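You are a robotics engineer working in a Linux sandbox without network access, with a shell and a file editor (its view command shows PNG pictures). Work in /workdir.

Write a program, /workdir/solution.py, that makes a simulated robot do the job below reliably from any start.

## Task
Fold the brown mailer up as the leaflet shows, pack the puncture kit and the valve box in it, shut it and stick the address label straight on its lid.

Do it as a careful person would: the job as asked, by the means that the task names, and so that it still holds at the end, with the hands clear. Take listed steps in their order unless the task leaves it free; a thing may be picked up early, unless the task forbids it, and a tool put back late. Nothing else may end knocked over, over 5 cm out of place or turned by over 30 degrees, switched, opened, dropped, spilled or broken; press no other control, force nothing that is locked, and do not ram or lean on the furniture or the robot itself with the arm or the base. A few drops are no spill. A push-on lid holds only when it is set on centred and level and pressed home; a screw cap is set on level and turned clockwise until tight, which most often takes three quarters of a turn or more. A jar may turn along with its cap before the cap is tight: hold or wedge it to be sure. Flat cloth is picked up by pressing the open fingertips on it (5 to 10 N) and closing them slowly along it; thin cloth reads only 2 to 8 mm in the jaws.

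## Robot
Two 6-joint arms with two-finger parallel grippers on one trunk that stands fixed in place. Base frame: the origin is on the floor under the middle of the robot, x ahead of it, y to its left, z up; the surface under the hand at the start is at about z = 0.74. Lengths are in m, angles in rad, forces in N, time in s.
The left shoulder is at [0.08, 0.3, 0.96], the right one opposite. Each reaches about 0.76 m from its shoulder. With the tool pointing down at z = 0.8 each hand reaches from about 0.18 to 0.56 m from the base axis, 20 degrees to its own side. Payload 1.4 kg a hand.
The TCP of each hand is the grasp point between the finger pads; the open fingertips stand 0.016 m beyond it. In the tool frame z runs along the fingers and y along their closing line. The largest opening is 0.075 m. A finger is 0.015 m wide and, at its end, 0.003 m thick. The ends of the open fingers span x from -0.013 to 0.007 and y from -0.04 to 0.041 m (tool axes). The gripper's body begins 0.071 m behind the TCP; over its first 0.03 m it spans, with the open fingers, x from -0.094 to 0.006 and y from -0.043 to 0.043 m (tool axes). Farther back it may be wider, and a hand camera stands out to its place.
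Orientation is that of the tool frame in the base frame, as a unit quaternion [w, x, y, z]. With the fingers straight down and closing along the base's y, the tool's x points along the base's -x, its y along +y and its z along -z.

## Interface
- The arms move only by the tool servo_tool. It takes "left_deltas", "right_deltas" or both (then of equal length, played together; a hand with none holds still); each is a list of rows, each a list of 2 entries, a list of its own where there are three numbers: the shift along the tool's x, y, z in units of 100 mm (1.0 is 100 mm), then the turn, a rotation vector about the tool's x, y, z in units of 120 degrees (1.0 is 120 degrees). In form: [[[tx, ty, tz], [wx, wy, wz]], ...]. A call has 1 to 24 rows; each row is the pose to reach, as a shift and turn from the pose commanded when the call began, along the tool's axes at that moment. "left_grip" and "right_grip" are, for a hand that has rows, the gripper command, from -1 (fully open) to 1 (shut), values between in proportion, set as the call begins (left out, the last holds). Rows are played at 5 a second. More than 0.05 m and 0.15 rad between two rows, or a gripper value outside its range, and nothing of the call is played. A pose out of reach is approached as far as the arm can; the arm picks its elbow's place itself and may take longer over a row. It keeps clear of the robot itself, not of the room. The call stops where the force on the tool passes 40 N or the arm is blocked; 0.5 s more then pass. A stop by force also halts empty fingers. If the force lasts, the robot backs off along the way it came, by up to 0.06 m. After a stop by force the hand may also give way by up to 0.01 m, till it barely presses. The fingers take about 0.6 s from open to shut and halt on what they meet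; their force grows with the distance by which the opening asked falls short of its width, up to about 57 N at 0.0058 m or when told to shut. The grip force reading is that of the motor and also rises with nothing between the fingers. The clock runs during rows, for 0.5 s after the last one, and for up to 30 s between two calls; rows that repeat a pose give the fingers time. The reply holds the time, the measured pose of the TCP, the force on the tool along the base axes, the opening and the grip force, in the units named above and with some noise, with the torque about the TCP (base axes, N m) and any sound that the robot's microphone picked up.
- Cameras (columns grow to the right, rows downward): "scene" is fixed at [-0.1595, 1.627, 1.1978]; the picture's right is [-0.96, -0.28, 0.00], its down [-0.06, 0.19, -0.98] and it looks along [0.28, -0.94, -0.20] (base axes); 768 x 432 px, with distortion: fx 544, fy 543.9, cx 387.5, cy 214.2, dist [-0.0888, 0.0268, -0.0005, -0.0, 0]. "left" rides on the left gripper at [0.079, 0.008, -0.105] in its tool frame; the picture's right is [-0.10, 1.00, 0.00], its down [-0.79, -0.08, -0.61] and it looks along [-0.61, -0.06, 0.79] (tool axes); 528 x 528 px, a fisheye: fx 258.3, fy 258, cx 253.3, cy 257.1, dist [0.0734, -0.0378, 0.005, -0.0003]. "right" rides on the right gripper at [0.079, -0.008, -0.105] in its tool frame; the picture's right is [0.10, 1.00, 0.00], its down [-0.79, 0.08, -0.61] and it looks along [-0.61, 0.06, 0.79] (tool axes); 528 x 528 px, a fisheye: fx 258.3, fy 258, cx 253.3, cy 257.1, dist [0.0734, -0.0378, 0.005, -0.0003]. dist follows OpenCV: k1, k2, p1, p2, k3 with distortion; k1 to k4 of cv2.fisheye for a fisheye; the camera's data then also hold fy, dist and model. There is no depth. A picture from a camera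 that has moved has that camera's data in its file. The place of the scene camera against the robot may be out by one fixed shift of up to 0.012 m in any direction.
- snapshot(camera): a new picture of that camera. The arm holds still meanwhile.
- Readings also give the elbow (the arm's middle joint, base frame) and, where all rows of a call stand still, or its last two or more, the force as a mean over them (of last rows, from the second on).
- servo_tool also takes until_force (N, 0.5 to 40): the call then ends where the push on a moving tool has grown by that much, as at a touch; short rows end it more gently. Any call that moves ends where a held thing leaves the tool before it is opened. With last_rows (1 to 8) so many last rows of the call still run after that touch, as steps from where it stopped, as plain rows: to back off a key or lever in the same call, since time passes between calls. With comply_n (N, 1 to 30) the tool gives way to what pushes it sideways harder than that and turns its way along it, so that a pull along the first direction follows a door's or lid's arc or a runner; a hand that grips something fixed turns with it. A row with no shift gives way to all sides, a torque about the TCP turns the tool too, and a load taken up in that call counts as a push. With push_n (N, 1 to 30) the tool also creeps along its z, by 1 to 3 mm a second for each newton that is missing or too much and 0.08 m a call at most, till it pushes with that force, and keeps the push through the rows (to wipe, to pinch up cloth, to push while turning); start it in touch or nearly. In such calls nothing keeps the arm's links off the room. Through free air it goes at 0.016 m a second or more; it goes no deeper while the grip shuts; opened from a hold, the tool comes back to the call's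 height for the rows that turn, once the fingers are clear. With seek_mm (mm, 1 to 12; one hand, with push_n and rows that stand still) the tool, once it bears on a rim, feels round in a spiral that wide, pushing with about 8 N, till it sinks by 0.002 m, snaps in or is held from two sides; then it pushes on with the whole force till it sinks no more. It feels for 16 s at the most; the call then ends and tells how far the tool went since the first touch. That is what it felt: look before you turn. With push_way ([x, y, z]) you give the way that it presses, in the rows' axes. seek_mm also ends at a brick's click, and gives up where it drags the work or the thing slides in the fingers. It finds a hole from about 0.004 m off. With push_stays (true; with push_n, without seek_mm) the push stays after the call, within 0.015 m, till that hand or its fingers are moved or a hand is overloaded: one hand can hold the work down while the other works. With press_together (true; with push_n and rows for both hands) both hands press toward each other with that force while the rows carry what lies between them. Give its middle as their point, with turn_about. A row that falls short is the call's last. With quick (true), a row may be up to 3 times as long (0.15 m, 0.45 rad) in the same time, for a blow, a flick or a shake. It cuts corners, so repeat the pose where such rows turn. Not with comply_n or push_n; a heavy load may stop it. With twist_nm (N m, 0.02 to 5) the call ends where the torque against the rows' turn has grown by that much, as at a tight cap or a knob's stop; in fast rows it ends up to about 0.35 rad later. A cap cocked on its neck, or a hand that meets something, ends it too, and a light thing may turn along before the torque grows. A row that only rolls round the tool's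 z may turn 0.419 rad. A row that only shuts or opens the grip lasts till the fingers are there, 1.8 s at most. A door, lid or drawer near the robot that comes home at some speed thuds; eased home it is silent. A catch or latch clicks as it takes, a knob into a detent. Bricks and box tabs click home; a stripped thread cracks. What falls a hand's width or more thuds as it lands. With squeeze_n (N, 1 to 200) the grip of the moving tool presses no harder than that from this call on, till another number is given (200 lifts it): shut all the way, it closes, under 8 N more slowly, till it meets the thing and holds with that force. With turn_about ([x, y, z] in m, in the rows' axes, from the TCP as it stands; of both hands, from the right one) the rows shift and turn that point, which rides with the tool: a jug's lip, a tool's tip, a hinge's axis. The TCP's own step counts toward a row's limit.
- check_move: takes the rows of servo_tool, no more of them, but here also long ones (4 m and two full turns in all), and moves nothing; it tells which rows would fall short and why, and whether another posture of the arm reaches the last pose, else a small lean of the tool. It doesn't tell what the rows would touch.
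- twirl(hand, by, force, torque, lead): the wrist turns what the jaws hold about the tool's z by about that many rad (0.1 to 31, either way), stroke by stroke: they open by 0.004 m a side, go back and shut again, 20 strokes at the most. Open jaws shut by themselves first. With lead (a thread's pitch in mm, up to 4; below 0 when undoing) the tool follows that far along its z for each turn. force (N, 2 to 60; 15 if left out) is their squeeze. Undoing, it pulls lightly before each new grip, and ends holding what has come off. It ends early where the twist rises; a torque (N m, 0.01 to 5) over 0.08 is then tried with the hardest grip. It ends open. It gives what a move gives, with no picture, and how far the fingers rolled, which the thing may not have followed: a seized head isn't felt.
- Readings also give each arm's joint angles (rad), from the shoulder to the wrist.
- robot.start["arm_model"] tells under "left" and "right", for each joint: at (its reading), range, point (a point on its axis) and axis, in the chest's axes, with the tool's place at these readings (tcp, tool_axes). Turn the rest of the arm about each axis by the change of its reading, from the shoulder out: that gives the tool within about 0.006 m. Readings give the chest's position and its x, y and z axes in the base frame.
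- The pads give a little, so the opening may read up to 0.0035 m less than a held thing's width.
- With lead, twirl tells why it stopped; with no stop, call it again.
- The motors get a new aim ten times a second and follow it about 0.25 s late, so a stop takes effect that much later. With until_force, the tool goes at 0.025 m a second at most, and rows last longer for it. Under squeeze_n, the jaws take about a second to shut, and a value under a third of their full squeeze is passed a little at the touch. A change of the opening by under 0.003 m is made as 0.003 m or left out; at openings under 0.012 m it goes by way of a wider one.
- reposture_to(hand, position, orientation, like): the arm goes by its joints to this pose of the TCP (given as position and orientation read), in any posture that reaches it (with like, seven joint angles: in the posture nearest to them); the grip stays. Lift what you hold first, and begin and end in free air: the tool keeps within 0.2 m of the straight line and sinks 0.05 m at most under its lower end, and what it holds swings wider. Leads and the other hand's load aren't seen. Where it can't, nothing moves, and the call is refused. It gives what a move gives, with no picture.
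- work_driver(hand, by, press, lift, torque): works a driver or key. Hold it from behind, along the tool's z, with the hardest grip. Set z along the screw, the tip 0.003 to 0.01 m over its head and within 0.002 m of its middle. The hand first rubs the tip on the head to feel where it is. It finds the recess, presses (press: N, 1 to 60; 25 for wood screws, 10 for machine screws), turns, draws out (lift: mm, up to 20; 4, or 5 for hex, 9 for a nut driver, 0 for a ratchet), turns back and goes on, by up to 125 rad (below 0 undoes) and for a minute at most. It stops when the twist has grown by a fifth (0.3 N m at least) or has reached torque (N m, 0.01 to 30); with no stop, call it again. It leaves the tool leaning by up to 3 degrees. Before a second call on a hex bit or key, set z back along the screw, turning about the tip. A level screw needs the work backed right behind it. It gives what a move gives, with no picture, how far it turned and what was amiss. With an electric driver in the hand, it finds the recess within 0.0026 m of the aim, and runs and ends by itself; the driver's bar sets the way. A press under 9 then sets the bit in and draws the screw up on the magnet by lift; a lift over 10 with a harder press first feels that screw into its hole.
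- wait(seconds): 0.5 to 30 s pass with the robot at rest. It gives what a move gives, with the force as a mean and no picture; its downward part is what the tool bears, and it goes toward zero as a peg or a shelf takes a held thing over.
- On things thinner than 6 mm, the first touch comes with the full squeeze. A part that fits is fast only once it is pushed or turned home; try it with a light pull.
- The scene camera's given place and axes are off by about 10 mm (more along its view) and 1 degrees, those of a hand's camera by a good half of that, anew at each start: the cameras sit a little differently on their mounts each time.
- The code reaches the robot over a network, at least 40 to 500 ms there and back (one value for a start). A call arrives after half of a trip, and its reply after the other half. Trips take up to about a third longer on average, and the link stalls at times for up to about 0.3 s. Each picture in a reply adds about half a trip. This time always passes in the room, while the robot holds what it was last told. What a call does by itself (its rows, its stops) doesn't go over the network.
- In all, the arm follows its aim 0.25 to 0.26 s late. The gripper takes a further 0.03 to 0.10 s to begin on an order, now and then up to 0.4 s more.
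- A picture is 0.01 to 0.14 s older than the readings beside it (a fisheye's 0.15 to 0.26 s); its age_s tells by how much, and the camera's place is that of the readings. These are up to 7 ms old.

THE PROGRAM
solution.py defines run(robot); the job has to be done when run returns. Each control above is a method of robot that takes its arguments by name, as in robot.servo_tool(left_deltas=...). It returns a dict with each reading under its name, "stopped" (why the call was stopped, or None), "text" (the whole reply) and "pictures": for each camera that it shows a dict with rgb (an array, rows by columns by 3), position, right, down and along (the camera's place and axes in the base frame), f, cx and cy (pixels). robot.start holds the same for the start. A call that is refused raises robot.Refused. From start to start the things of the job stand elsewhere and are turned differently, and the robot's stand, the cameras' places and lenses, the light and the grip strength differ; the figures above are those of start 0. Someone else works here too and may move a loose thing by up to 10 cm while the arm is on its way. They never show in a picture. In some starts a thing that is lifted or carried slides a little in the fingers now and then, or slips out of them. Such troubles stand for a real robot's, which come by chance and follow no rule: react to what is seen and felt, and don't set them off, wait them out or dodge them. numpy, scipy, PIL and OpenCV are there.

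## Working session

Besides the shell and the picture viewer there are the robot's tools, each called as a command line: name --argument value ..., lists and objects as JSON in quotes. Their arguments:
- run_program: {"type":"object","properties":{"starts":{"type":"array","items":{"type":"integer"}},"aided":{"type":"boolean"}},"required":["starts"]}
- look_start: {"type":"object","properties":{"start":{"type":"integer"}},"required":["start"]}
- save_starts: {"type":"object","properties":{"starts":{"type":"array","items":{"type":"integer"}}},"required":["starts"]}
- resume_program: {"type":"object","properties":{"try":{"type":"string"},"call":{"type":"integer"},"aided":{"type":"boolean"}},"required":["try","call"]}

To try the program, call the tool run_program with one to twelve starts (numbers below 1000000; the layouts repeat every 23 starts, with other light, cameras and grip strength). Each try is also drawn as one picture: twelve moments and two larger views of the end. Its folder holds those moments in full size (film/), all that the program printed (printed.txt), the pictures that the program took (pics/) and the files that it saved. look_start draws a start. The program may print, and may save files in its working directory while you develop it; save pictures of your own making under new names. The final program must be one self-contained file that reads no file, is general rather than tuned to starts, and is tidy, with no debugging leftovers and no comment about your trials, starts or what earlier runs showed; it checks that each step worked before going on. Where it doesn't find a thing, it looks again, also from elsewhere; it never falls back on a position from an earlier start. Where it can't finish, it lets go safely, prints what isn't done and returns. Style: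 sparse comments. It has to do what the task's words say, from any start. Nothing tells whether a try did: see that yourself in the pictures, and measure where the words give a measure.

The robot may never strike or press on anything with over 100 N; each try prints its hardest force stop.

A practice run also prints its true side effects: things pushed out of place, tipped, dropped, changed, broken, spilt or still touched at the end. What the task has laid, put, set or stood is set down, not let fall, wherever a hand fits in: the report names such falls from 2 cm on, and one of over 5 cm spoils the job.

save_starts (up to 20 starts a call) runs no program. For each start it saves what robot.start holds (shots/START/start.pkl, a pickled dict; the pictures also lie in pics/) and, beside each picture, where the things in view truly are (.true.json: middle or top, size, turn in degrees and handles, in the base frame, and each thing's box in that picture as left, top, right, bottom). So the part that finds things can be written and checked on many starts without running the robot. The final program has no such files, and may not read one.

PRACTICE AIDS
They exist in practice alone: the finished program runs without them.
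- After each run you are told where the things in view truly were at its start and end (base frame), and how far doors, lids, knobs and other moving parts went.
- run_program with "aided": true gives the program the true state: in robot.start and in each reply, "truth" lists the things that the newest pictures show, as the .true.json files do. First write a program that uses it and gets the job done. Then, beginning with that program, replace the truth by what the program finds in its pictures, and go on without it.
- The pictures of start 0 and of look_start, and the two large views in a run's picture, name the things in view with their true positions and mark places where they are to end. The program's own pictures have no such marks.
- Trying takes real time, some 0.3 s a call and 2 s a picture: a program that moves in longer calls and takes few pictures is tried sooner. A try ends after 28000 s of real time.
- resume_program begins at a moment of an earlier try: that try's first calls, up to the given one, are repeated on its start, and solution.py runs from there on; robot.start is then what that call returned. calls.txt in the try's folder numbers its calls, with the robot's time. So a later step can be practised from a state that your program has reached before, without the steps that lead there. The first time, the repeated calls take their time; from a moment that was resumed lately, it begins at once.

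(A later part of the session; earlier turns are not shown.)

View /workdir/tmp/a.png

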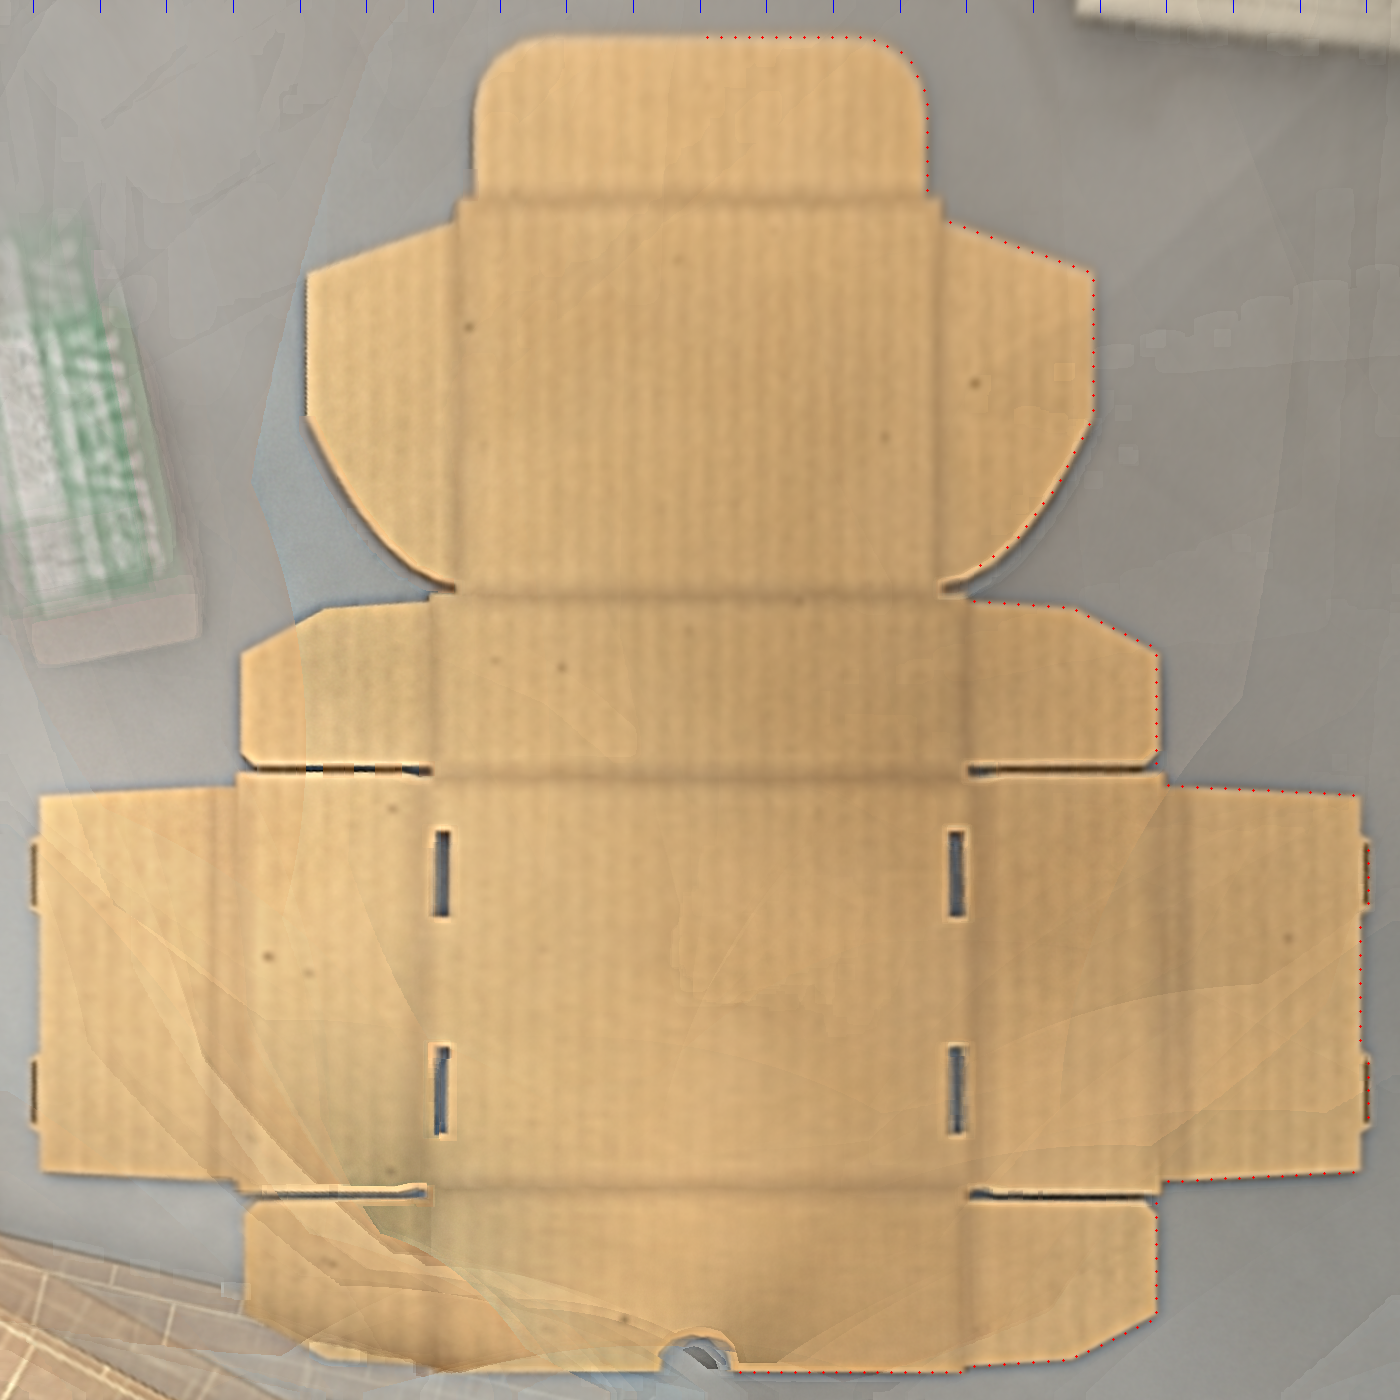

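```bash
cd /workdir; ls dev; cat dev/build.sh; cat dev/p0_dev.py; cat dev/p1_arm.py
```

```text
an1.py
an2.py
an3.py
an4.py
an5.py
base0.py
build.sh
e1.py
e2.py
e3.py
e4.py
fitarm.py
geo.py
lay.py
meas.py
p0_dev.py
p1_arm.py
p2_eyes.py
show.py
vis0.py
x_common.py
#!/bin/bash
cd /workdir/dev
cat p1_arm.py p0_dev.py p2_eyes.py "$@" > ../solution.py
python3 -c "import ast;ast.parse(open('../solution.py').read())"


# DEV-ONLY helpers
import pickle, time
np.set_printoptions(precision=1, suppress=True, linewidth=220)
LOG = open("log.txt", "w")
REC = []
TRUTH = {}
CALLS = [0]
def log(*a): print(*a, file=LOG, flush=True)
def trace(body, arms):
    r = body.reply
    for arm in arms:
        p, R = arm.pose
        log(CALLS[0], arm.name[0], "tip", (p - [0, 0, TABLE]) * 1e3, "err", (p - arm.aim[0]) * 1e3, deg(rotvec(R @ arm.aim[1].T)), "F", arm.force, "gap %.1f" % (arm.gap * 1e3))
    extra = [l for l in r["text"].split("\n") if not l.startswith(("time_s", "left_", "right_", "chest", "left joints", "right joints", "head pan"))]
    if extra or r["stopped"]: log("   !!", r["stopped"], extra)
TNAME = {"front wall": "front", "back wall": "back", "lid": "lid", "tuck flap": "tuck"}
for s_, e_ in (("right", "_r"), ("left", "_l")):
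    for a_, b_ in (("front ear", "front_ear"), ("back ear", "back_ear"), ("outer wall", "outer"), ("wall top", "top"), ("inner wall", "inner"), ("lid wing", "wing")): TNAME[s_ + " " + a_] = b_ + e_
class Spy:
    def __init__(s, robot):
        s.robot = robot; s.start = robot.start; s.Refused = robot.Refused; s.note(robot.start)
    def note(s, r):
        for t in r.get("truth") or []: TRUTH[TNAME.get(t["name"][13:], t["name"]) if t["name"].startswith("brown") else t["name"]] = t
    def __getattr__(s, name):
        def call(**kw):
            r = getattr(s.robot, name)(**kw); CALLS[0] += 1; s.note(r)
            if name == "snapshot":
                T = r.get("truth") or []
                log(CALLS[0], "snap", kw["camera"], {TNAME[t["name"][13:]]: round(t["now"]) for t in T if abs(t.get("now", 0)) > 0.5 and t["name"][13:] in TNAME}, [(t["centre"], t["yaw"], t["tilt"]) for t in T if t["name"] == "brown mailer"])
            return r
        return call
def true_pose():
    t = TRUTH["brown mailer"]; return vec(t["centre"][0], t["centre"][1], rad(t["yaw"]))
"""Fold the mailer, pack it, shut it and label it."""
import cv2
import numpy as np
from scipy.ndimage import map_coordinates
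from scipy.spatial.transform import Rotation

MM = 1e-3
TABLE = 0.74
HANDS = ("left", "right")
UP = np.array([0.0, 0.0, 1.0])
DOWN = np.diag([-1.0, 1.0, -1.0])


class GiveUp(Exception):
    pass


def vec(*a):
    return np.array(a, float)


def norm(v):
    return np.linalg.norm(v, axis=-1)


def unit(v):
    return v / np.maximum(norm(v), 1e-12)[..., None]


def rx(a):
    c, s = np.cos(a), np.sin(a)
    return np.array([[1, 0, 0], [0, c, -s], [0, s, c]])


def ry(a):
    c, s = np.cos(a), np.sin(a)
    return np.array([[c, 0, s], [0, 1, 0], [-s, 0, c]])


def rz(a):
    c, s = np.cos(a), np.sin(a)
    return np.array([[c, -s, 0], [s, c, 0], [0, 0, 1]])


def rot(w):
    return cv2.Rodrigues(np.asarray(w, float))[0]


def rotvec(R):
    return Rotation.from_matrix(R).as_rotvec()


rad, deg = np.radians, np.degrees


# ---------------------------------------------------------------- arms

UPPER, FORE, BEND, WRIST = 0.264, 0.25224, 0.24017, 0.0739
TIP = vec(0, 0, 0.016)
HAND = vec(0.044, 0, 0.1666) + TIP
LOW = vec(-2.58, -1.535, 0.035, -1.535, 0.035, -2.059)
HIGH = vec(3.02, 2.059, 3.054, 1.535, 3.106, 2.059)
STIFFNESS = vec(80, 80, 80, 14, 20, 10)
FRICTION = vec(4.2, 12, 10, 6.5, 5.5, 6) * 1e-3
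# Per arm: joint offsets, sag, backlash, camera shift, camera turn.
CAL_MEAN = np.r_[np.zeros(6), 0, 1.3e-3, 2e-3, 0.013, 0.015, 0, 3e-3, 1e-3, 1e-3, 3e-3, 2e-3, 7e-3, np.zeros(6)]
CAL_SD = np.r_[[0.03] * 6, 1e-5, 1e-3, 2e-3, 8e-3, 0.01, 1e-5, [2e-3] * 5, 3e-3, [3.5e-3] * 3, [7e-3] * 3]


def forward(side, q):
    """Fingertip pose for joint angles q; side is 1 (left) or -1 (right)."""
    Z = rz(-side * q[0])
    a, b, c = q[1], q[1] + q[2] - BEND, q[1] + q[2] + q[3]
    R = Z @ ry(c) @ rx(-side * (q[4] - np.pi / 2)) @ rz(-side * q[5])
    w = vec(0.02 + UPPER * np.sin(a) + FORE * np.sin(b) + WRIST * np.sin(c), 0,
            UPPER * np.cos(a) + FORE * np.cos(b) + WRIST * np.cos(c))
    return vec(0.06, 0.3 * side, 0.96) + Z @ w + R @ HAND, R


def inverse(side, tip, R):
    w = tip - R @ HAND - vec(0.06, 0.3 * side, 0.96)
    heading = np.arctan2(w[1], w[0])
    B = rz(-heading) @ R
    c = np.arctan2(B[0, 2], B[2, 2]) % (2 * np.pi)
    C = ry(-c) @ B
    r, z = np.hypot(w[0], w[1]) - 0.02 - WRIST * np.sin(c), w[2] - WRIST * np.cos(c)
    k = (r * r + z * z - UPPER ** 2 - FORE ** 2) / (2 * UPPER * FORE)
    if abs(k) > 1:
        return None
    e = np.arccos(k)
    a = np.arctan2(r, z) - np.arctan2(FORE * np.sin(e), UPPER + FORE * np.cos(e))
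    return vec(-side * heading, a, e + BEND, c - a - e - BEND,
               np.pi / 2 - side * np.arctan2(-C[1, 2], C[2, 2]), -side * np.arctan2(-C[0, 1], C[0, 0]))


def joint_axes(side, q):
    """A point on each joint's axis, and the axes."""
    Z = rz(-side * q[0])
    tip, R = forward(side, q)
    foot = vec(0.06, 0.3 * side, 0.96)
    shoulder = foot + 0.02 * Z[:, 0]
    elbow = shoulder + UPPER * (Z @ ry(q[1]))[:, 2]
    A = Z @ ry(q[1] + q[2] + q[3])
    wrist = tip - R @ HAND
    points = np.array([foot, shoulder, elbow, wrist - WRIST * A[:, 2], wrist, wrist])
    return points, np.array([-side * UP, Z[:, 1], Z[:, 1], Z[:, 1], -side * A[:, 0], -side * R[:, 2]])


def jacobian(side, q, point):
    points, axes = joint_axes(side, q)
    return np.cross(axes, point - points).T


def gravity_torque(side, q):
    points, axes = joint_axes(side, q)
    tip, R = forward(side, q)
    centres = [(points[k] + points[k + 1]) / 2 for k in (1, 2, 3)] + [points[4], tip + R @ vec(-0.044, 0, -0.126)]
    torque = np.zeros(6)
    for k, (mass, centre) in enumerate(zip((1.47, 0.98, 0.47, 0.4, 0.8), centres)):
        torque[:k + 2] += 9.81 * mass * np.cross(axes, centre - points)[:k + 2, 2]
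    return torque


class Arm:
    def __init__(self, name, start):
        self.name, self.side = name, 1 if name == "left" else -1
        self.cal = CAL_MEAN.copy()
        self.way = np.zeros(6)
        self.bias = np.zeros(6)
        self.lead = np.zeros(6)
        self.push = np.zeros(3)
        self.grip = -1.0
        model, picture = start["arm_model"][name], start["pictures"][name]
        R = Rotation.from_matrix(np.array(model["tool_axes"]).T).as_matrix()
        tip = np.array(model["tcp"]) + vec(0, 0, 0.96) + R @ TIP
        self.command = tip, R
        self.q = inverse(self.side, tip, R)
        self.aim = self.command
        view = View(picture)
        self.mount = R.T @ (view.p - tip), R.T @ view.R
        self.read(start)

    def read(self, reply):
        q = np.array(reply[self.name + "_joint angles"])[[0, 1, 3, 4, 5, 6]]
        tip, R = forward(self.side, q)
        tcp = tip - R @ TIP
        J = jacobian(self.side, q, tcp)
        q = q + J.T @ np.linalg.solve(J @ J.T + 0.02 * np.eye(3), np.array(reply[self.name + "_position"]) - tcp)
        step = q - self.q
        self.way = np.clip(self.way + np.where(np.abs(step) > 0.0015, step / 0.005, 0), -1, 1)
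        self.q = q
        self.gap = reply[self.name + "_finger_gap"]
        self.force = np.array(reply[self.name + "_force"])

    def slack(self, q, way, cal=None):
        """True joint angles less those read."""
        cal = self.cal if cal is None else cal
        return cal[:6] - cal[6:12] * gravity_torque(self.side, q) - cal[12:18] * way

    @property
    def pose(self):
        return forward(self.side, self.q + self.slack(self.q, self.way))

    @property
    def tip(self):
        return self.pose[0]

    def joints_for(self, tip, R):
        q = inverse(self.side, tip, R)
        if q is None:
            raise GiveUp(f"the {self.name} hand can't reach {np.round(tip, 3)}")
        return q - self.slack(q, 0)

    def commands(self, poses, pushes):
        """Commanded poses that make the soft, sticky joints follow the given true poses."""
        wanted = [self.joints_for(*self.aim)] + [self.joints_for(*pose) for pose in poses]
        out = []
        for k, (pose, push) in enumerate(zip(poses, pushes), 1):
            self.lead = np.clip(self.lead + (wanted[k] - wanted[k - 1]) / 0.001, -1, 1)
            load = jacobian(self.side, wanted[k], pose[0]).T @ push
            q = wanted[k] + self.lead * (0.9 * FRICTION + self.cal[12:18]) + self.bias + load / STIFFNESS
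            out.append(np.clip(q, LOW + 0.004, HIGH - 0.004))
        self.aim, self.push = poses[-1], pushes[-1]
        return [forward(self.side, q) for q in out]

    def rows(self, commands):
        tip0, R0 = self.command
        tcp0 = tip0 - R0 @ TIP
        return [[list(R0.T @ (tip - R @ TIP - tcp0) / 0.1), list(rotvec(R0.T @ R) / rad(120))] for tip, R in commands]

    def miss(self):
        """Joint angles still to go to the aim."""
        return self.joints_for(*self.aim) + self.cal[12:18] * self.way - self.q


def resample(tracks, speed, rest=1):
    """Equal-length tracks of (tip, R, push) waypoints, cut into rows that ease in and out."""
    spans = np.full(len(tracks[0]) - 1, 1e-3)
    for track in tracks:
        for k, (a, b) in enumerate(zip(track, track[1:])):
            spans[k] = max(spans[k], norm(b[0] - a[0]) / (speed / 5), norm(rotvec(a[1].T @ b[1])) / min(speed + 0.03, 0.11),
                           norm(b[2] - a[2]) / 2.5)
    marks = np.r_[0, np.cumsum(spans)]
    ramp = min(speed / 0.03, marks[-1] ** 0.5)
    count = int(np.ceil(marks[-1] + ramp))
    pace = np.minimum(1, np.minimum(np.arange(count) + 1, count - np.arange(count)) / (ramp + 1))
    along = np.r_[np.cumsum(pace) / pace.sum() * marks[-1], [marks[-1]] * rest]
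    out = []
    for track in tracks:
        rows = []
        for s in along:
            k = min(np.searchsorted(marks, s, side="right") - 1, len(spans) - 1)
            t, a, b = (s - marks[k]) / spans[k], track[k], track[k + 1]
            rows.append((a[0] + t * (b[0] - a[0]), a[1] @ rot(t * rotvec(a[1].T @ b[1])), a[2] + t * (b[2] - a[2])))
        out.append(rows)
    return out


class Body:
    """Both arms, moved in true fingertip poses."""

    def __init__(self, robot):
        self.robot = robot
        self.left, self.right = self.arms = [Arm(name, robot.start) for name in HANDS]
        self.sounds = []

    def take(self, reply):
        for arm in self.arms:
            arm.read(reply)
        self.reply = reply

    def play(self, paths, speed=0.12, grips=None, rest=1, **options):
        """paths: arm -> waypoints (tip, R[, push]); a push is the force that the fingertip is to exert."""
        arms = list(paths)
        tracks = [[(*arm.aim, arm.push)] + [(w[0], w[1], w[2] if len(w) > 2 else np.zeros(3)) for w in paths[arm]]
                  for arm in arms]
        commands = {arm: arm.commands([r[:2] for r in rows], [r[2] for r in rows])
                    for arm, rows in zip(arms, resample(tracks, speed, rest))}
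        for arm, grip in (grips or {}).items():
            arm.grip = float(np.clip(grip, -1, 1))
        return self.send(commands, **options)

    def send(self, commands, **options):
        count = len(next(iter(commands.values())))
        for part in np.array_split(np.arange(count), -(-count // 24)):
            call = dict(options)
            for arm, poses in commands.items():
                call[arm.name + "_deltas"] = arm.rows([poses[k] for k in part])
                call[arm.name + "_grip"] = arm.grip
                arm.command = poses[part[-1]]
            self.take(self.robot.servo_tool(**call))
            trace(self, list(commands))  # DEV
            if self.reply["stopped"] or "out of reach" in self.reply["text"]:
                for arm in commands:
                    self.lost(arm)
                return False
        return True

    def lost(self, arm):
        """After a call that was cut short, take the command to lie where the arm is."""
        arm.command = forward(arm.side, arm.q)
        arm.aim, arm.push, arm.lead = arm.pose, np.zeros(3), np.zeros(6)

    def move(self, arm, tip, R=None, push=(0, 0, 0), grip=None, **options):
        R = arm.aim[1] if R is None else R
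        return self.play({arm: [(tip, R, vec(*push))]}, grips=None if grip is None else {arm: grip}, **options)

    def shift(self, arm, by, **options):
        return self.move(arm, arm.aim[0] + by, **options)

    def settle(self, *arms, within=1.2 * MM, tries=3):
        """In free air: nudge each joint on through its friction till the fingertip is at its aim."""
        for _ in range(tries):
            commands = {}
            for arm in arms:
                if norm(arm.tip - arm.aim[0]) < within:
                    continue
                miss = arm.miss()
                moving = np.abs(miss) > 0.0012
                onward = moving & (np.sign(miss) == np.sign(arm.lead))
                arm.bias = np.clip(arm.bias + np.where(onward, 0.8, 0.4 * moving) * miss, -0.03, 0.03)
                arm.lead = np.where(moving, np.sign(miss), arm.lead)
                commands[arm] = arm.commands([arm.aim], [arm.push]) * 2
            if not commands:
                break
            self.send(commands)

    def rebase(self, arm, cal):
        """A new calibration; the aim is renamed so that the arm stays put."""
        q = arm.joints_for(*arm.aim)
        arm.cal = cal
        arm.aim = forward(arm.side, q + arm.slack(q, 0))
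```

```bash
cd /workdir; cat dev/p2_eyes.py; cat dev/x_common.py; cat dev/e4.py; cat dev/show.py
```

```text
# ---------------------------------------------------------------- cameras

class View:
    """A hand camera's picture, with its fisheye model and pose."""

    def __init__(self, picture):
        self.p = np.array(picture["position"], float)
        self.R = Rotation.from_matrix(np.array([picture[k] for k in ("right", "down", "along")]).T).as_matrix()
        self.f, self.c = vec(picture["f"], picture["fy"]), vec(picture["cx"], picture["cy"])
        self.k = np.array(picture["dist"], float)
        self.rgb = cv2.GaussianBlur(np.asarray(picture["rgb"], np.float32), (0, 0), 0.7)
        self.light = self.rgb.mean(2)
        self.brown = self.rgb[..., 0] - self.rgb[..., 2]

    def stretch(self, angle):
        s = angle * angle
        return 1 + s * (self.k[0] + s * (self.k[1] + s * (self.k[2] + s * self.k[3])))

    def project(self, points):
        X = (points - self.p) @ self.R
        r = np.maximum(np.hypot(X[..., 0], X[..., 1]), 1e-12)
        angle = np.minimum(np.arctan2(r, X[..., 2]), 1.7)
        return X[..., :2] * (angle * self.stretch(angle) / r)[..., None] * self.f + self.c

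    def rays(self, pixels):
        m = (pixels - self.c) / self.f
        d = np.maximum(norm(m), 1e-9)
        angle = d
        for _ in range(6):
            angle = d / self.stretch(angle)
        return np.concatenate([m * (np.sin(angle) / d)[..., None], np.cos(angle)[..., None]], -1) @ self.R.T

    def on_level(self, pixels, z):
        d = self.rays(pixels)
        return self.p + d * ((z - self.p[2]) / np.minimum(d[..., 2], -1e-3))[..., None]

    def inside(self, pixels):
        size = vec(*self.light.shape[::-1])
        return (norm((pixels - self.c) / self.f) < 1.13) & np.all((pixels > 2) & (pixels < size - 3), -1)

    def sample(self, image, pixels):
        return map_coordinates(image, [pixels[..., 1], pixels[..., 0]], order=1)


# ---------------------------------------------------------------- the mailer's shape

CARD = 3.0


def blank_panels():
    """name: (parent, point on the crease, its axis, outline), in mm on the flat blank."""
    def both(half):
        return half + [(-x, y) for x, y in half[::-1]]

    panels = {
        "base": (None, None, None, both([(83.2, -61.5), (83.2, 61.5)])),
        "front": ("base", (0, -61.5), (-1, 0), both([(12, -116.5), (80, -116.5), (80, -61.5)])),
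        "back": ("base", (0, 61.5), (1, 0), both([(80, 61.5), (80, 116.5)])),
        "lid": ("back", (0, 116.5), (1, 0), both([(72.5, 116.5), (72.5, 236.2)])),
        "tuck": ("lid", (0, 236.2), (1, 0), both([(68, 236.2), (68, 266), (62.3, 278.4), (50, 283.8)])),
    }
    ear = [(80, 64), (136.7, 64), (136.7, 100.5), (111, 112.8), (80, 114.8)]
    sides = {
        "front_ear": ("front", 80, [(x, -y) for x, y in ear[::-1]]),
        "back_ear": ("back", 80, ear),
        "outer": ("base", 83.2, [(83.2, -61.5), (138.3, -61.5), (138.3, 61.5), (83.2, 61.5)]),
        "top": ("outer", 138.3, [(138.3, -59.5), (145.1, -59.2), (145.1, 59.2), (138.3, 59.5)]),
        "inner": ("top", 145.1, [(145.1, -59.2), (198.6, -56.5), (198.6, 56.5), (145.1, 59.2)]),
        "wing": ("lid", 72, [(72, 120), (82, 124), (94, 132.3), (106.8, 149), (117.8, 170), (118, 213), (72, 229.3)]),
    }
    for s, end in ((1, "_r"), (-1, "_l")):
        for name, (parent, x, outline) in sides.items():
            panels[name + end] = (parent + end * (parent in sides), (s * x, 0), (0, -s),
                                  [(s * x, y) for x, y in outline[::s]])
    return panels


PANELS = blank_panels()
NAMES = list(PANELS)
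INDEX = {name: k for k, name in enumerate(NAMES)}
PARENT = [INDEX.get(PANELS[name][0]) for name in NAMES]
OUTLINES = [np.array(PANELS[name][3]) * MM for name in NAMES]
MOVES_WITH = np.eye(len(NAMES), dtype=bool)
for _k, _parent in enumerate(PARENT[1:], 1):
    MOVES_WITH[_k] |= MOVES_WITH[_parent]
SLOTS = [vec(x, y, 0) * MM for x in (-77.6, 77.6) for y in (-31.5, 31.5)]


def edge_samples():
    panel, points, outward = [], [], []
    for k, outline in enumerate(OUTLINES):
        for a, b in zip(outline, np.roll(outline, -1, 0)):
            notch = NAMES[k] == "front" and abs(a[0] + b[0]) < MM and abs(a[0]) < 20 * MM
            count = 0 if notch else int(norm(b - a) / (5 * MM))
            for t in (np.arange(count) + 0.5) / max(count, 1):
                panel.append(k)
                points.append([*(a + t * (b - a)), 0])
                outward.append(unit(vec(b[1] - a[1], a[0] - b[0], 0)))
    return np.array(panel), np.array(points), np.array(outward)


EDGE_PANEL, EDGE_POINT, EDGE_OUT = edge_samples()


class Shape:
    """The mailer at state (x, y, yaw, crease angles): a rigid pose for the mid-plane of each panel."""

    def __init__(self, state):
        self.state = state
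        self.R, self.t = [rz(state[2])], [vec(state[0], state[1], TABLE + CARD / 2 * MM)]
        self.pivot, self.axis = [self.t[0]], [UP]
        for k, name in enumerate(NAMES[1:], 1):
            R, t = self.R[PARENT[k]], self.t[PARENT[k]]
            point, axis = vec(*PANELS[name][1], 0) * MM, vec(*PANELS[name][2], 0)
            turned = R @ rot(axis * state[2 + k])
            self.R.append(turned)
            self.t.append(t + R @ point - turned @ point)
            self.pivot.append(t + R @ point)
            self.axis.append(R @ axis)
        self.R, self.t, self.pivot, self.axis = map(np.array, (self.R, self.t, self.pivot, self.axis))

    def at(self, name, x, y, z=0.0):
        return self.t[INDEX[name]] + self.R[INDEX[name]] @ vec(x, y, z) * MM

    def first_hit(self, origin, rays):
        """Distance to, and number of, the first panel on each ray (-1 for none)."""
        best, which = np.full(len(rays), np.inf), np.full(len(rays), -1)
        for k, outline in enumerate(OUTLINES):
            o, d = (origin - self.t[k]) @ self.R[k], rays @ self.R[k]
            reach = -o[2] / np.where(np.abs(d[:, 2]) < 1e-9, 1e-9, d[:, 2])
            hit = o[:2] + reach[:, None] * d[:, :2]
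            along = np.roll(outline, -1, 0) - outline
            normal = np.c_[along[:, 1], -along[:, 0]]
            ok = (reach > 0) & (reach < best) & np.all(hit @ normal.T <= (outline * normal).sum(1) + 1e-12, 1)
            best[ok], which[ok] = reach[ok], k
        return best, which

    def edges(self, view):
        """Visible edge points: sample numbers, places, pixels, outward image normals, and the panel behind."""
        R = self.R[EDGE_PANEL]
        points = np.einsum("nij,nj->ni", R, EDGE_POINT) + self.t[EDGE_PANEL]
        out, up = np.einsum("nij,nj->ni", R, EDGE_OUT), R[:, :, 2]
        sight = unit(points - view.p)
        across = unit(np.cross(np.cross(out, up), sight))
        across *= np.where((across * out).sum(1) < 0, -1, 1)[:, None]
        reach, _ = self.first_hit(view.p, sight)
        seen = reach > norm(points - view.p) - 4 * MM
        points = points + up * np.sign((across * up).sum(1))[:, None] * CARD / 2 * MM
        pixels = view.project(points)
        along = view.project(points + np.cross(out, up) * MM) - pixels
        normal = unit(np.c_[along[:, 1], -along[:, 0]])
        normal *= np.sign(((view.project(points + across * MM) - pixels) * normal).sum(1))[:, None]
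        k = np.flatnonzero(seen & view.inside(pixels) & (norm(along) > 0.2))
        behind = self.first_hit(view.p, view.rays(pixels[k] + 2 * normal[k]))[1]
        further = self.first_hit(view.p, view.rays(pixels[k] + 7 * normal[k]))[1]
        return k, points[k], pixels[k], normal[k], np.where(behind < 0, further, behind)

    def motion(self, points, panels):
        """How points on the given panels move with the state."""
        swing = np.cross(self.axis[None], points[:, None] - self.pivot[None]) * MOVES_WITH[panels][..., None]
        return np.concatenate([np.broadcast_to(np.eye(3)[:2], (len(points), 2, 3)), swing], 1)


# ---------------------------------------------------------------- estimating

STATE = 2 + len(NAMES)
CAL = len(CAL_MEAN)
PLAY_SD = vec(1.5, 1.5, 1.5, 2.5, 2.5, 4) * 1e-3


def peak(score, steps):
    """Sub-step place and height of each row's maximum."""
    rows, k = np.arange(len(score)), np.clip(score.argmax(1), 1, score.shape[1] - 2)
    a, b, c = score[rows, k - 1], score[rows, k], score[rows, k + 1]
    return steps[k] + (steps[1] - steps[0]) * np.clip((a - c) / np.minimum(2 * (a - 2 * b + c), -1e-6), -1, 1), b


class Eyes:
    """One Gaussian belief over the mailer's state and both arms' calibration, refined by every picture."""

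    def __init__(self, body):
        self.body = body
        self.x = np.r_[np.zeros(STATE), CAL_MEAN, CAL_MEAN]
        self.P = np.diag(np.r_[np.full(STATE, 1e-4), CAL_SD, CAL_SD] ** 2)

    @property
    def shape(self):
        return Shape(self.x[:STATE])

    def cal_slice(self, arm):
        start = STATE + CAL * (arm.side < 0)
        return slice(start, start + CAL)

    def doubt(self, k, sd, value=None):
        self.P[k, :] = self.P[:, k] = 0
        self.P[k, k] = sd ** 2
        if value is not None:
            self.x[k] = value

    def expect(self, sd=8, **angles):
        for name, angle in angles.items():
            self.doubt(2 + INDEX[name], rad(sd), None if angle is None else rad(angle))

    def moved(self, shift=3 * MM, turn=2, pose=(None,) * 3):
        for k, sd in enumerate((shift, shift, rad(turn))):
            self.doubt(k, sd, pose[k])

    def angle(self, name):
        return deg(self.x[2 + INDEX[name]])

    def view(self, arm, picture=None):
        view = View(picture or self.body.robot.snapshot(camera=arm.name)["pictures"][arm.name])
        R = view.R @ arm.mount[1].T
        view.arm, view.way, view.gap = arm, arm.way.copy(), arm.gap
        view.q = inverse(arm.side, view.p - R @ arm.mount[0], R)
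        view.p, view.R = self.camera(view, arm.cal, np.zeros(6))
        return view

    def camera(self, view, cal, play):
        arm = view.arm
        tip, R = forward(arm.side, view.q + arm.slack(view.q, view.way, cal) + play)
        return tip + R @ (arm.mount[0] + cal[18:21]), R @ rot(cal[21:24]) @ arm.mount[1]

    def camera_motion(self, view):
        """How the camera shifts and turns with the calibration and with the joints' play."""
        points, axes = joint_axes(view.arm.side, view.q)
        joints = np.c_[np.cross(axes, view.p - points), axes].T
        R, none = view.R @ view.arm.mount[1].T, np.zeros((3, 3))
        sag = gravity_torque(view.arm.side, view.q)
        return np.hstack([joints, -joints * sag, -joints * view.way, np.vstack([R, none]), np.vstack([none, R])]), joints

    def outline_matches(self, view, shape, reach):
        """Points of the outline against the background, and the pixels where the picture has them."""
        k, points, pixels, normal, behind = shape.edges(view)
        free = behind < 0
        k, points, pixels, normal = k[free], points[free], pixels[free], normal[free]
        steps = np.arange(-reach - 3, reach + 3.1, 0.5)
        line = pixels[:, None] + normal[:, None] * steps[None, :, None]
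        brown, light = view.sample(view.brown, line), view.sample(view.light, line)
        tint = brown / (light + 8)
        card = (tint[:, :-12] > 0.3) & (light[:, :-12] > 45) & (tint[:, 12:] < 0.6 * tint[:, :-12])
        score = np.where(card & (light[:, 12:] > 0.45 * light[:, :-12]), brown[:, 4:-8] - brown[:, 8:-4], 0)
        offset, height = peak(score * np.exp(-0.5 * (steps[6:-6] / (1.5 * reach)) ** 2), steps[6:-6])
        ok = height > 8
        return EDGE_PANEL[k][ok], points[ok], normal[ok], (pixels + normal * offset[:, None])[ok]

    def fit(self, views, reaches=(12, 8, 5, 3, 3)):
        """Refine the belief so that the model's edges lie on those in the views."""
        n = len(self.x)
        prior = np.r_[self.x, np.zeros(6 * len(views))]
        info = np.diag(np.r_[np.zeros(n), np.tile(PLAY_SD ** -2, len(views))])
        info[:n, :n] = np.linalg.inv(self.P)
        x = prior.copy()

        def place(i, view):
            view.p, view.R = self.camera(view, x[self.cal_slice(view.arm)], x[n + 6 * i:n + 6 * i + 6])

        for reach in reaches:
            shape, found = Shape(x[:STATE]), []
            for i, view in enumerate(views):
                place(i, view)
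                panels, points, normal, target = self.outline_matches(view, shape, reach)
                found.append((panels, np.einsum("nji,nj->ni", shape.R[panels], points - shape.t[panels]), normal, target))
            for _ in range(3):
                shape, H, g, errors = Shape(x[:STATE]), info.copy(), info @ (x - prior), []
                for i, (view, (panels, local, normal, target)) in enumerate(zip(views, found)):
                    place(i, view)
                    points = np.einsum("nij,nj->ni", shape.R[panels], local) + shape.t[panels]
                    error = ((view.project(points) - target) * normal).sum(1)
                    slope = np.stack([((view.project(points + d) - target) * normal).sum(1) - error
                                      for d in np.eye(3) * 1e-5], 1) / 1e-5
                    by_camera = -np.c_[slope, np.cross(points - view.p, slope)]
                    by_cal, by_play = self.camera_motion(view)
                    J = np.zeros((len(points), len(x)))
                    J[:, :STATE] = np.einsum("nkj,nj->nk", shape.motion(points, panels), slope)
                    J[:, self.cal_slice(view.arm)] = by_camera @ by_cal
                    J[:, n + 6 * i:n + 6 * i + 6] = by_camera @ by_play
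                    scale = np.hypot(reach / 5, 0.4 * MM * norm(slope))
                    weight = 1 / (1 + (error / scale) ** 2) / (2 * scale) ** 2
                    H += J.T @ (J * weight[:, None])
                    g += J.T @ (weight * error)
                    errors.append(error / scale)
                x -= np.linalg.solve(H, g)
        for i, view in enumerate(views):
            place(i, view)
        self.x, self.P = x[:n], np.linalg.inv(H)[:n, :n]
        for arm in self.body.arms:
            self.body.rebase(arm, self.x[self.cal_slice(arm)].copy())
        return int((np.abs(np.concatenate(errors)) < 1.5).sum())
def M(x,y,z=0): return E.shape.at("base",x,y,z-CARD/2)
def MR(): return rz(E.x[2]+np.pi/2)
def look(arm,reaches=(12,8,5,3,3)):
    v=E.view(arm); n=E.fit([v],reaches); log('  fit',n,E.x[:2]*1e3,deg(E.x[2]),'tipM',rz(-E.x[2])@(arm.tip-M(0,0))*1e3); return v
def tool(heading=0,pitch=0,lean=0): return rz(rad(heading))@rx(rad(lean))@ry(rad(-pitch))@DOWN
def calibrate():
    E.moved(3*MM,1,true_pose())
    views=[E.view(a,B.robot.start['pictures'][a.name]) for a in B.arms]
    E.fit(views,(30,22,16,10,6,4,3))
    for a,o in ((B.right,B.left),(B.left,B.right)):
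        s=a.side
        B.move(o,vec(0.3,0.36*o.side,0.95),DOWN,grip=1)
        for d,h,p,l in (((0.03,0.04,0.17),-20,5,0),((0.05,0.08,0.1),-70,15,0),((0,0.05,0.09),20,20,-20),((0,0.02,0.05),-40,20,0)):
            B.move(a,M(0,0)+vec(d[0],s*d[1],d[2]),tool(s*h,p,s*l),grip=1)
            look(a,(20,14,8,5,3,3))
        B.shift(a,vec(0,0,0.1))
    log(deg(B.left.cal[:6]),B.left.cal[18:21]*1e3,deg(B.right.cal[:6]),B.right.cal[18:21]*1e3)
def run(robot):
    global B,E
    B=Body(Spy(robot)); E=Eyes(B)
    main()
def main():
    calibrate()
    L,R=B.left,B.right
    Rl=MR()@tool(0,0,-30); off=Rl@[0,0.039,0]
    B.play({L:[(M(-215,0,50)-off,Rl)],R:[(M(20,0,100),MR()@tool(70,20))]},grips={L:-1})
    B.move(R,M(20,0,12),speed=0.06); B.settle(R); look(R)
    B.move(R,M(20,0,3),speed=0.02); B.move(R,M(20,0,3),push=(0,0,-10),speed=0.02); E.moved(); look(R)
    B.move(L,M(-206,0,10)-off,speed=0.05); B.settle(L); look(L)
    B.move(L,M(-206,0,0)-off,speed=0.02); B.shift(L,0,push=(0,0,-2.5),speed=0.02); look(L)
    u=MR()@[0,-1,0]
    B.move(L,M(-198,0,0)-off,push=u*2+[0,0,-1.5],speed=0.01); look(L)
    B.move(L,M(-198,0,0)-off,push=u*5+[0,0,-1],speed=0.01); E.view(L)
    for z in (4,10,18,30):
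        B.move(L,M(-198+z*z/220,0,z)-off,push=u*3,speed=0.02); E.view(L)
    B.robot.snapshot(camera='scene')
import sys,glob,cv2,numpy as np,os
def last(): return sorted(glob.glob('/workdir/runs/*'),key=lambda d:int(os.path.basename(d).split('_')[0]))[-1]
if __name__=='__main__':
    # show.py [run] [first] [last] [cols] [size]
    a=sys.argv[1:]+[None]*5
    d=last() if a[0] in (None,'-') else glob.glob(f'/workdir/runs/{int(a[0]):03d}_*')[0]
    fs=[f for f in sorted(glob.glob(d+'/pics/*.png')) if not os.path.basename(f).startswith('000')]
    fs=fs[int(a[1] or 0):int(a[2]) if a[2] not in (None,'-') else None]; cols=int(a[3] or 4); S=int(a[4] or 440)
    ims=[]
    for f in fs:
        im=cv2.imread(f)
        if 'scene' in f:
            im=im[:,120:552]
        else: im=im[::-1,::-1]
        im=cv2.resize(im,(S,S),interpolation=cv2.INTER_AREA); cv2.putText(im,os.path.basename(f)[:-4],(3,16),0,0.55,(0,255,255),1); ims.append(im)
    while len(ims)%cols: ims.append(ims[0]*0)
    cv2.imwrite('/workdir/tmp/a.png',np.vstack([np.hstack(ims[i:i+cols]) for i in range(0,len(ims),cols)]))
    print(d,len(fs))
```

```bash
cd /workdir; ls runs; ls tmp | head -50; ls runs/001*/pics | head -20; cat start0/pics/000_scene.true.json 2>/dev/null | head -c 3000; ls shots/6/pics
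```

```text
002_start1
003_start0
004_start0
005_start1
006_start10
006_start4
007_start6
008_start6
a.png
b.png
blank.png
cams.pkl
log.txt
m0.png
m12.png
m16.png
m4.png
m8.png
scenes.png
000_left.json
000_left.png
000_left.true.json
000_right.json
000_right.png
000_right.true.json
000_scene.json
000_scene.png
000_scene.true.jsonls: cannot access 'runs/001*/pics': No such file or directory
```

View /workdir/start0/pics/000_scene.png

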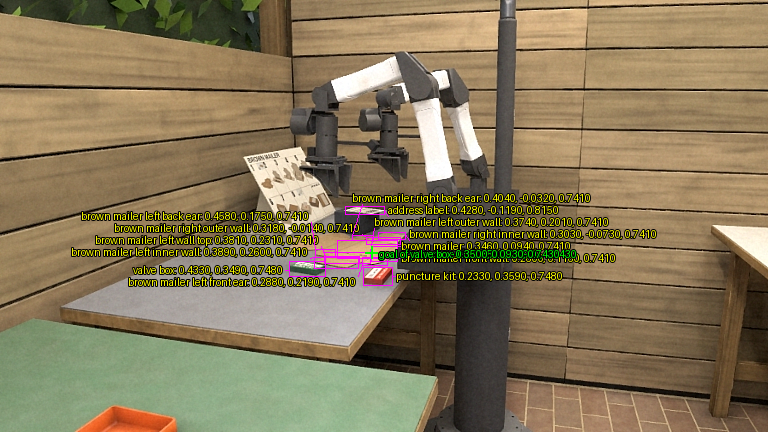

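```bash
cd /workdir; ls runs/00[2345]*/pics; cat shots/6/pics/000_right.true.json | head -c 2500
```

```text
runs/002_start1/pics:
000_left.json
000_left.png
000_right.json
000_right.png
000_scene.json
000_scene.png

runs/003_start0/pics:
000_left.json
000_left.png
000_right.json
000_right.png
000_scene.json
000_scene.png
002_right.json
002_right.png
004_right.json
004_right.png
007_right.json
007_right.png
011_right.json
011_right.png
012_left.json
012_left.png

runs/004_start0/pics:
000_left.json
000_left.png
000_right.json
000_right.png
000_scene.json
000_scene.png
004_right.json
004_right.png
006_right.json
006_right.png
008_right.json
008_right.png
011_right.json
011_right.png
013_right.json
013_right.png
015_right.json
015_right.png

runs/005_start1/pics:
000_left.json
000_left.png
000_right.json
000_right.png
000_scene.json
000_scene.png
002_right.json
002_right.png
004_right.json
004_right.png
016_right.json
016_right.png
024_left.json
024_left.png
031_left.json
031_left.png
038_left.json
038_left.png
040_left.json
040_left.png
042_left.json
042_left.png
044_left.json
044_left.png
047_left.json
047_left.png
048_scene.json
048_scene.png
{"time_s": 0.0, "things": [{"name": "brown mailer", "centre": [0.34, 0.121, 0.741], "size": [0.166, 0.123, 0.003], "yaw": -109.0, "tilt": 0, "foot_top_z": [0.74, 0.743], "box": [250, 132, 396, 249]}, {"name": "puncture kit", "centre": [0.359, 0.399, 0.748], "size": [0.095, 0.05, 0.016], "yaw": -168.0, "tilt": 0, "foot_top_z": [0.74, 0.756], "box": [444, 196, 488, 252]}, {"name": "brown mailer inside", "top": [0.344, 0.12, 0.743], "size": [0.122, 0.096], "yaw": -109.0}, {"name": "valve box", "centre": [0.493, 0.376, 0.748], "size": [0.085, 0.045, 0.016], "yaw": 126.0, "tilt": 0, "foot_top_z": [0.74, 0.756], "box": [404, 262, 446, 299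]}, {"name": "address label", "centre": [0.512, -0.208, 0.815], "size": [0.076, 0.114, 0.0], "yaw": -69.0, "tilt": 0, "foot_top_z": [0.814, 0.816], "box": [69, 283, 112, 316]}, {"name": "brown mailer right outer wall", "centre": [0.304, 0.016, 0.741], "moves": "turns", "axis": [-0.95, 0.32, 0.0], "pivot": [0.313, 0.042, 0.741], "now": 0.0, "shut_open": [90.0, 0.0], "box": [210, 115, 290, 215]}, {"name": "brown mailer right wall top", "centre": [0.294, -0.013, 0.741], "moves": "turns", "axis": [-0.95, 0.32, 0.0], "pivot": [0.296, -0.01, 0.741], "now": 0.0, "shut_open": [90.0, 0.0], "box": [208, 115, 243, 201]}, {"name": "brown mailer right front ear", "centre": [0.223, 0.048, 0.741], "handles": [[0.219, 0.025, 0.741]], "moves": "turns", "axis": [-0.95, 0.32, 0.0], "pivot": [0.229, 0.074, 0.741], "now": -0.0, "shut_open": [90.0, 0.0], "box": [247, 82, 314, 133]}, {"name": "brown mailer right inner wall", "centre": [0.285, -0.042, 0.741], "handles": [[0.278, -0.06, 0.741]], "moves": "turns", "axis": [-0.95, 0.32, 0.0], "pivot": [0.293, -0.016, 0.741], "now": 0.0, "shut_open": [90.0, 0.0], "box": [168, 101, 239, 201]}, {"name": "brown mailer left front ear", "centre": [0.292, 0.251, 0.741], "handles": [[0.303, 0.27, 0.741]], "moves": "turns", "axis": [0.95, -0.32, 0.0], "pivot": [0.281, 0.226, 0.741], "now": -0.0, "shut_open": [90.0, 0.0], "box": [390, 150, 434, 199]}, {"name": "brown mailer right back ear", "centre": [0.389, -0.009, 0.741], "handles": [[0.378, -0.028, 0.741]], "moves": "turns", "axis": [-0.95, 0.32, 0.0], "pivot": [0.399, 0.016, 0.741], "now": 0.0, "shut_open": [90.0, 0.0], "box": [205, 205, 251, 244]}, {"name": "brown mailer front wall", "centre": [0.256, 0.15, 0.741], "moves": "turns", "axis": [0.32, 0.95, 0.0], "pivot": [0.282, 0.141, 0.741], "now": 0.0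, "shut_open": [90.0, 0.0], "box": [288, 91, 418, 188]}, {"n
```

```bash
cd /workdir; python3 - <<'E'
import cv2,numpy as np
im=cv2.imread('runs/004_start0/pics/013_right.png')[::-1,::-1]
im2=cv2.imread('runs/004_start0/pics/008_right.png')[::-1,::-1]
cv2.imwrite('tmp/a.png',np.hstack([cv2.resize(i,None,fx=1.7,fy=1.7,interpolation=cv2.INTER_CUBIC) for i in (im,im2)]))
E
```

```text
(no output)
```

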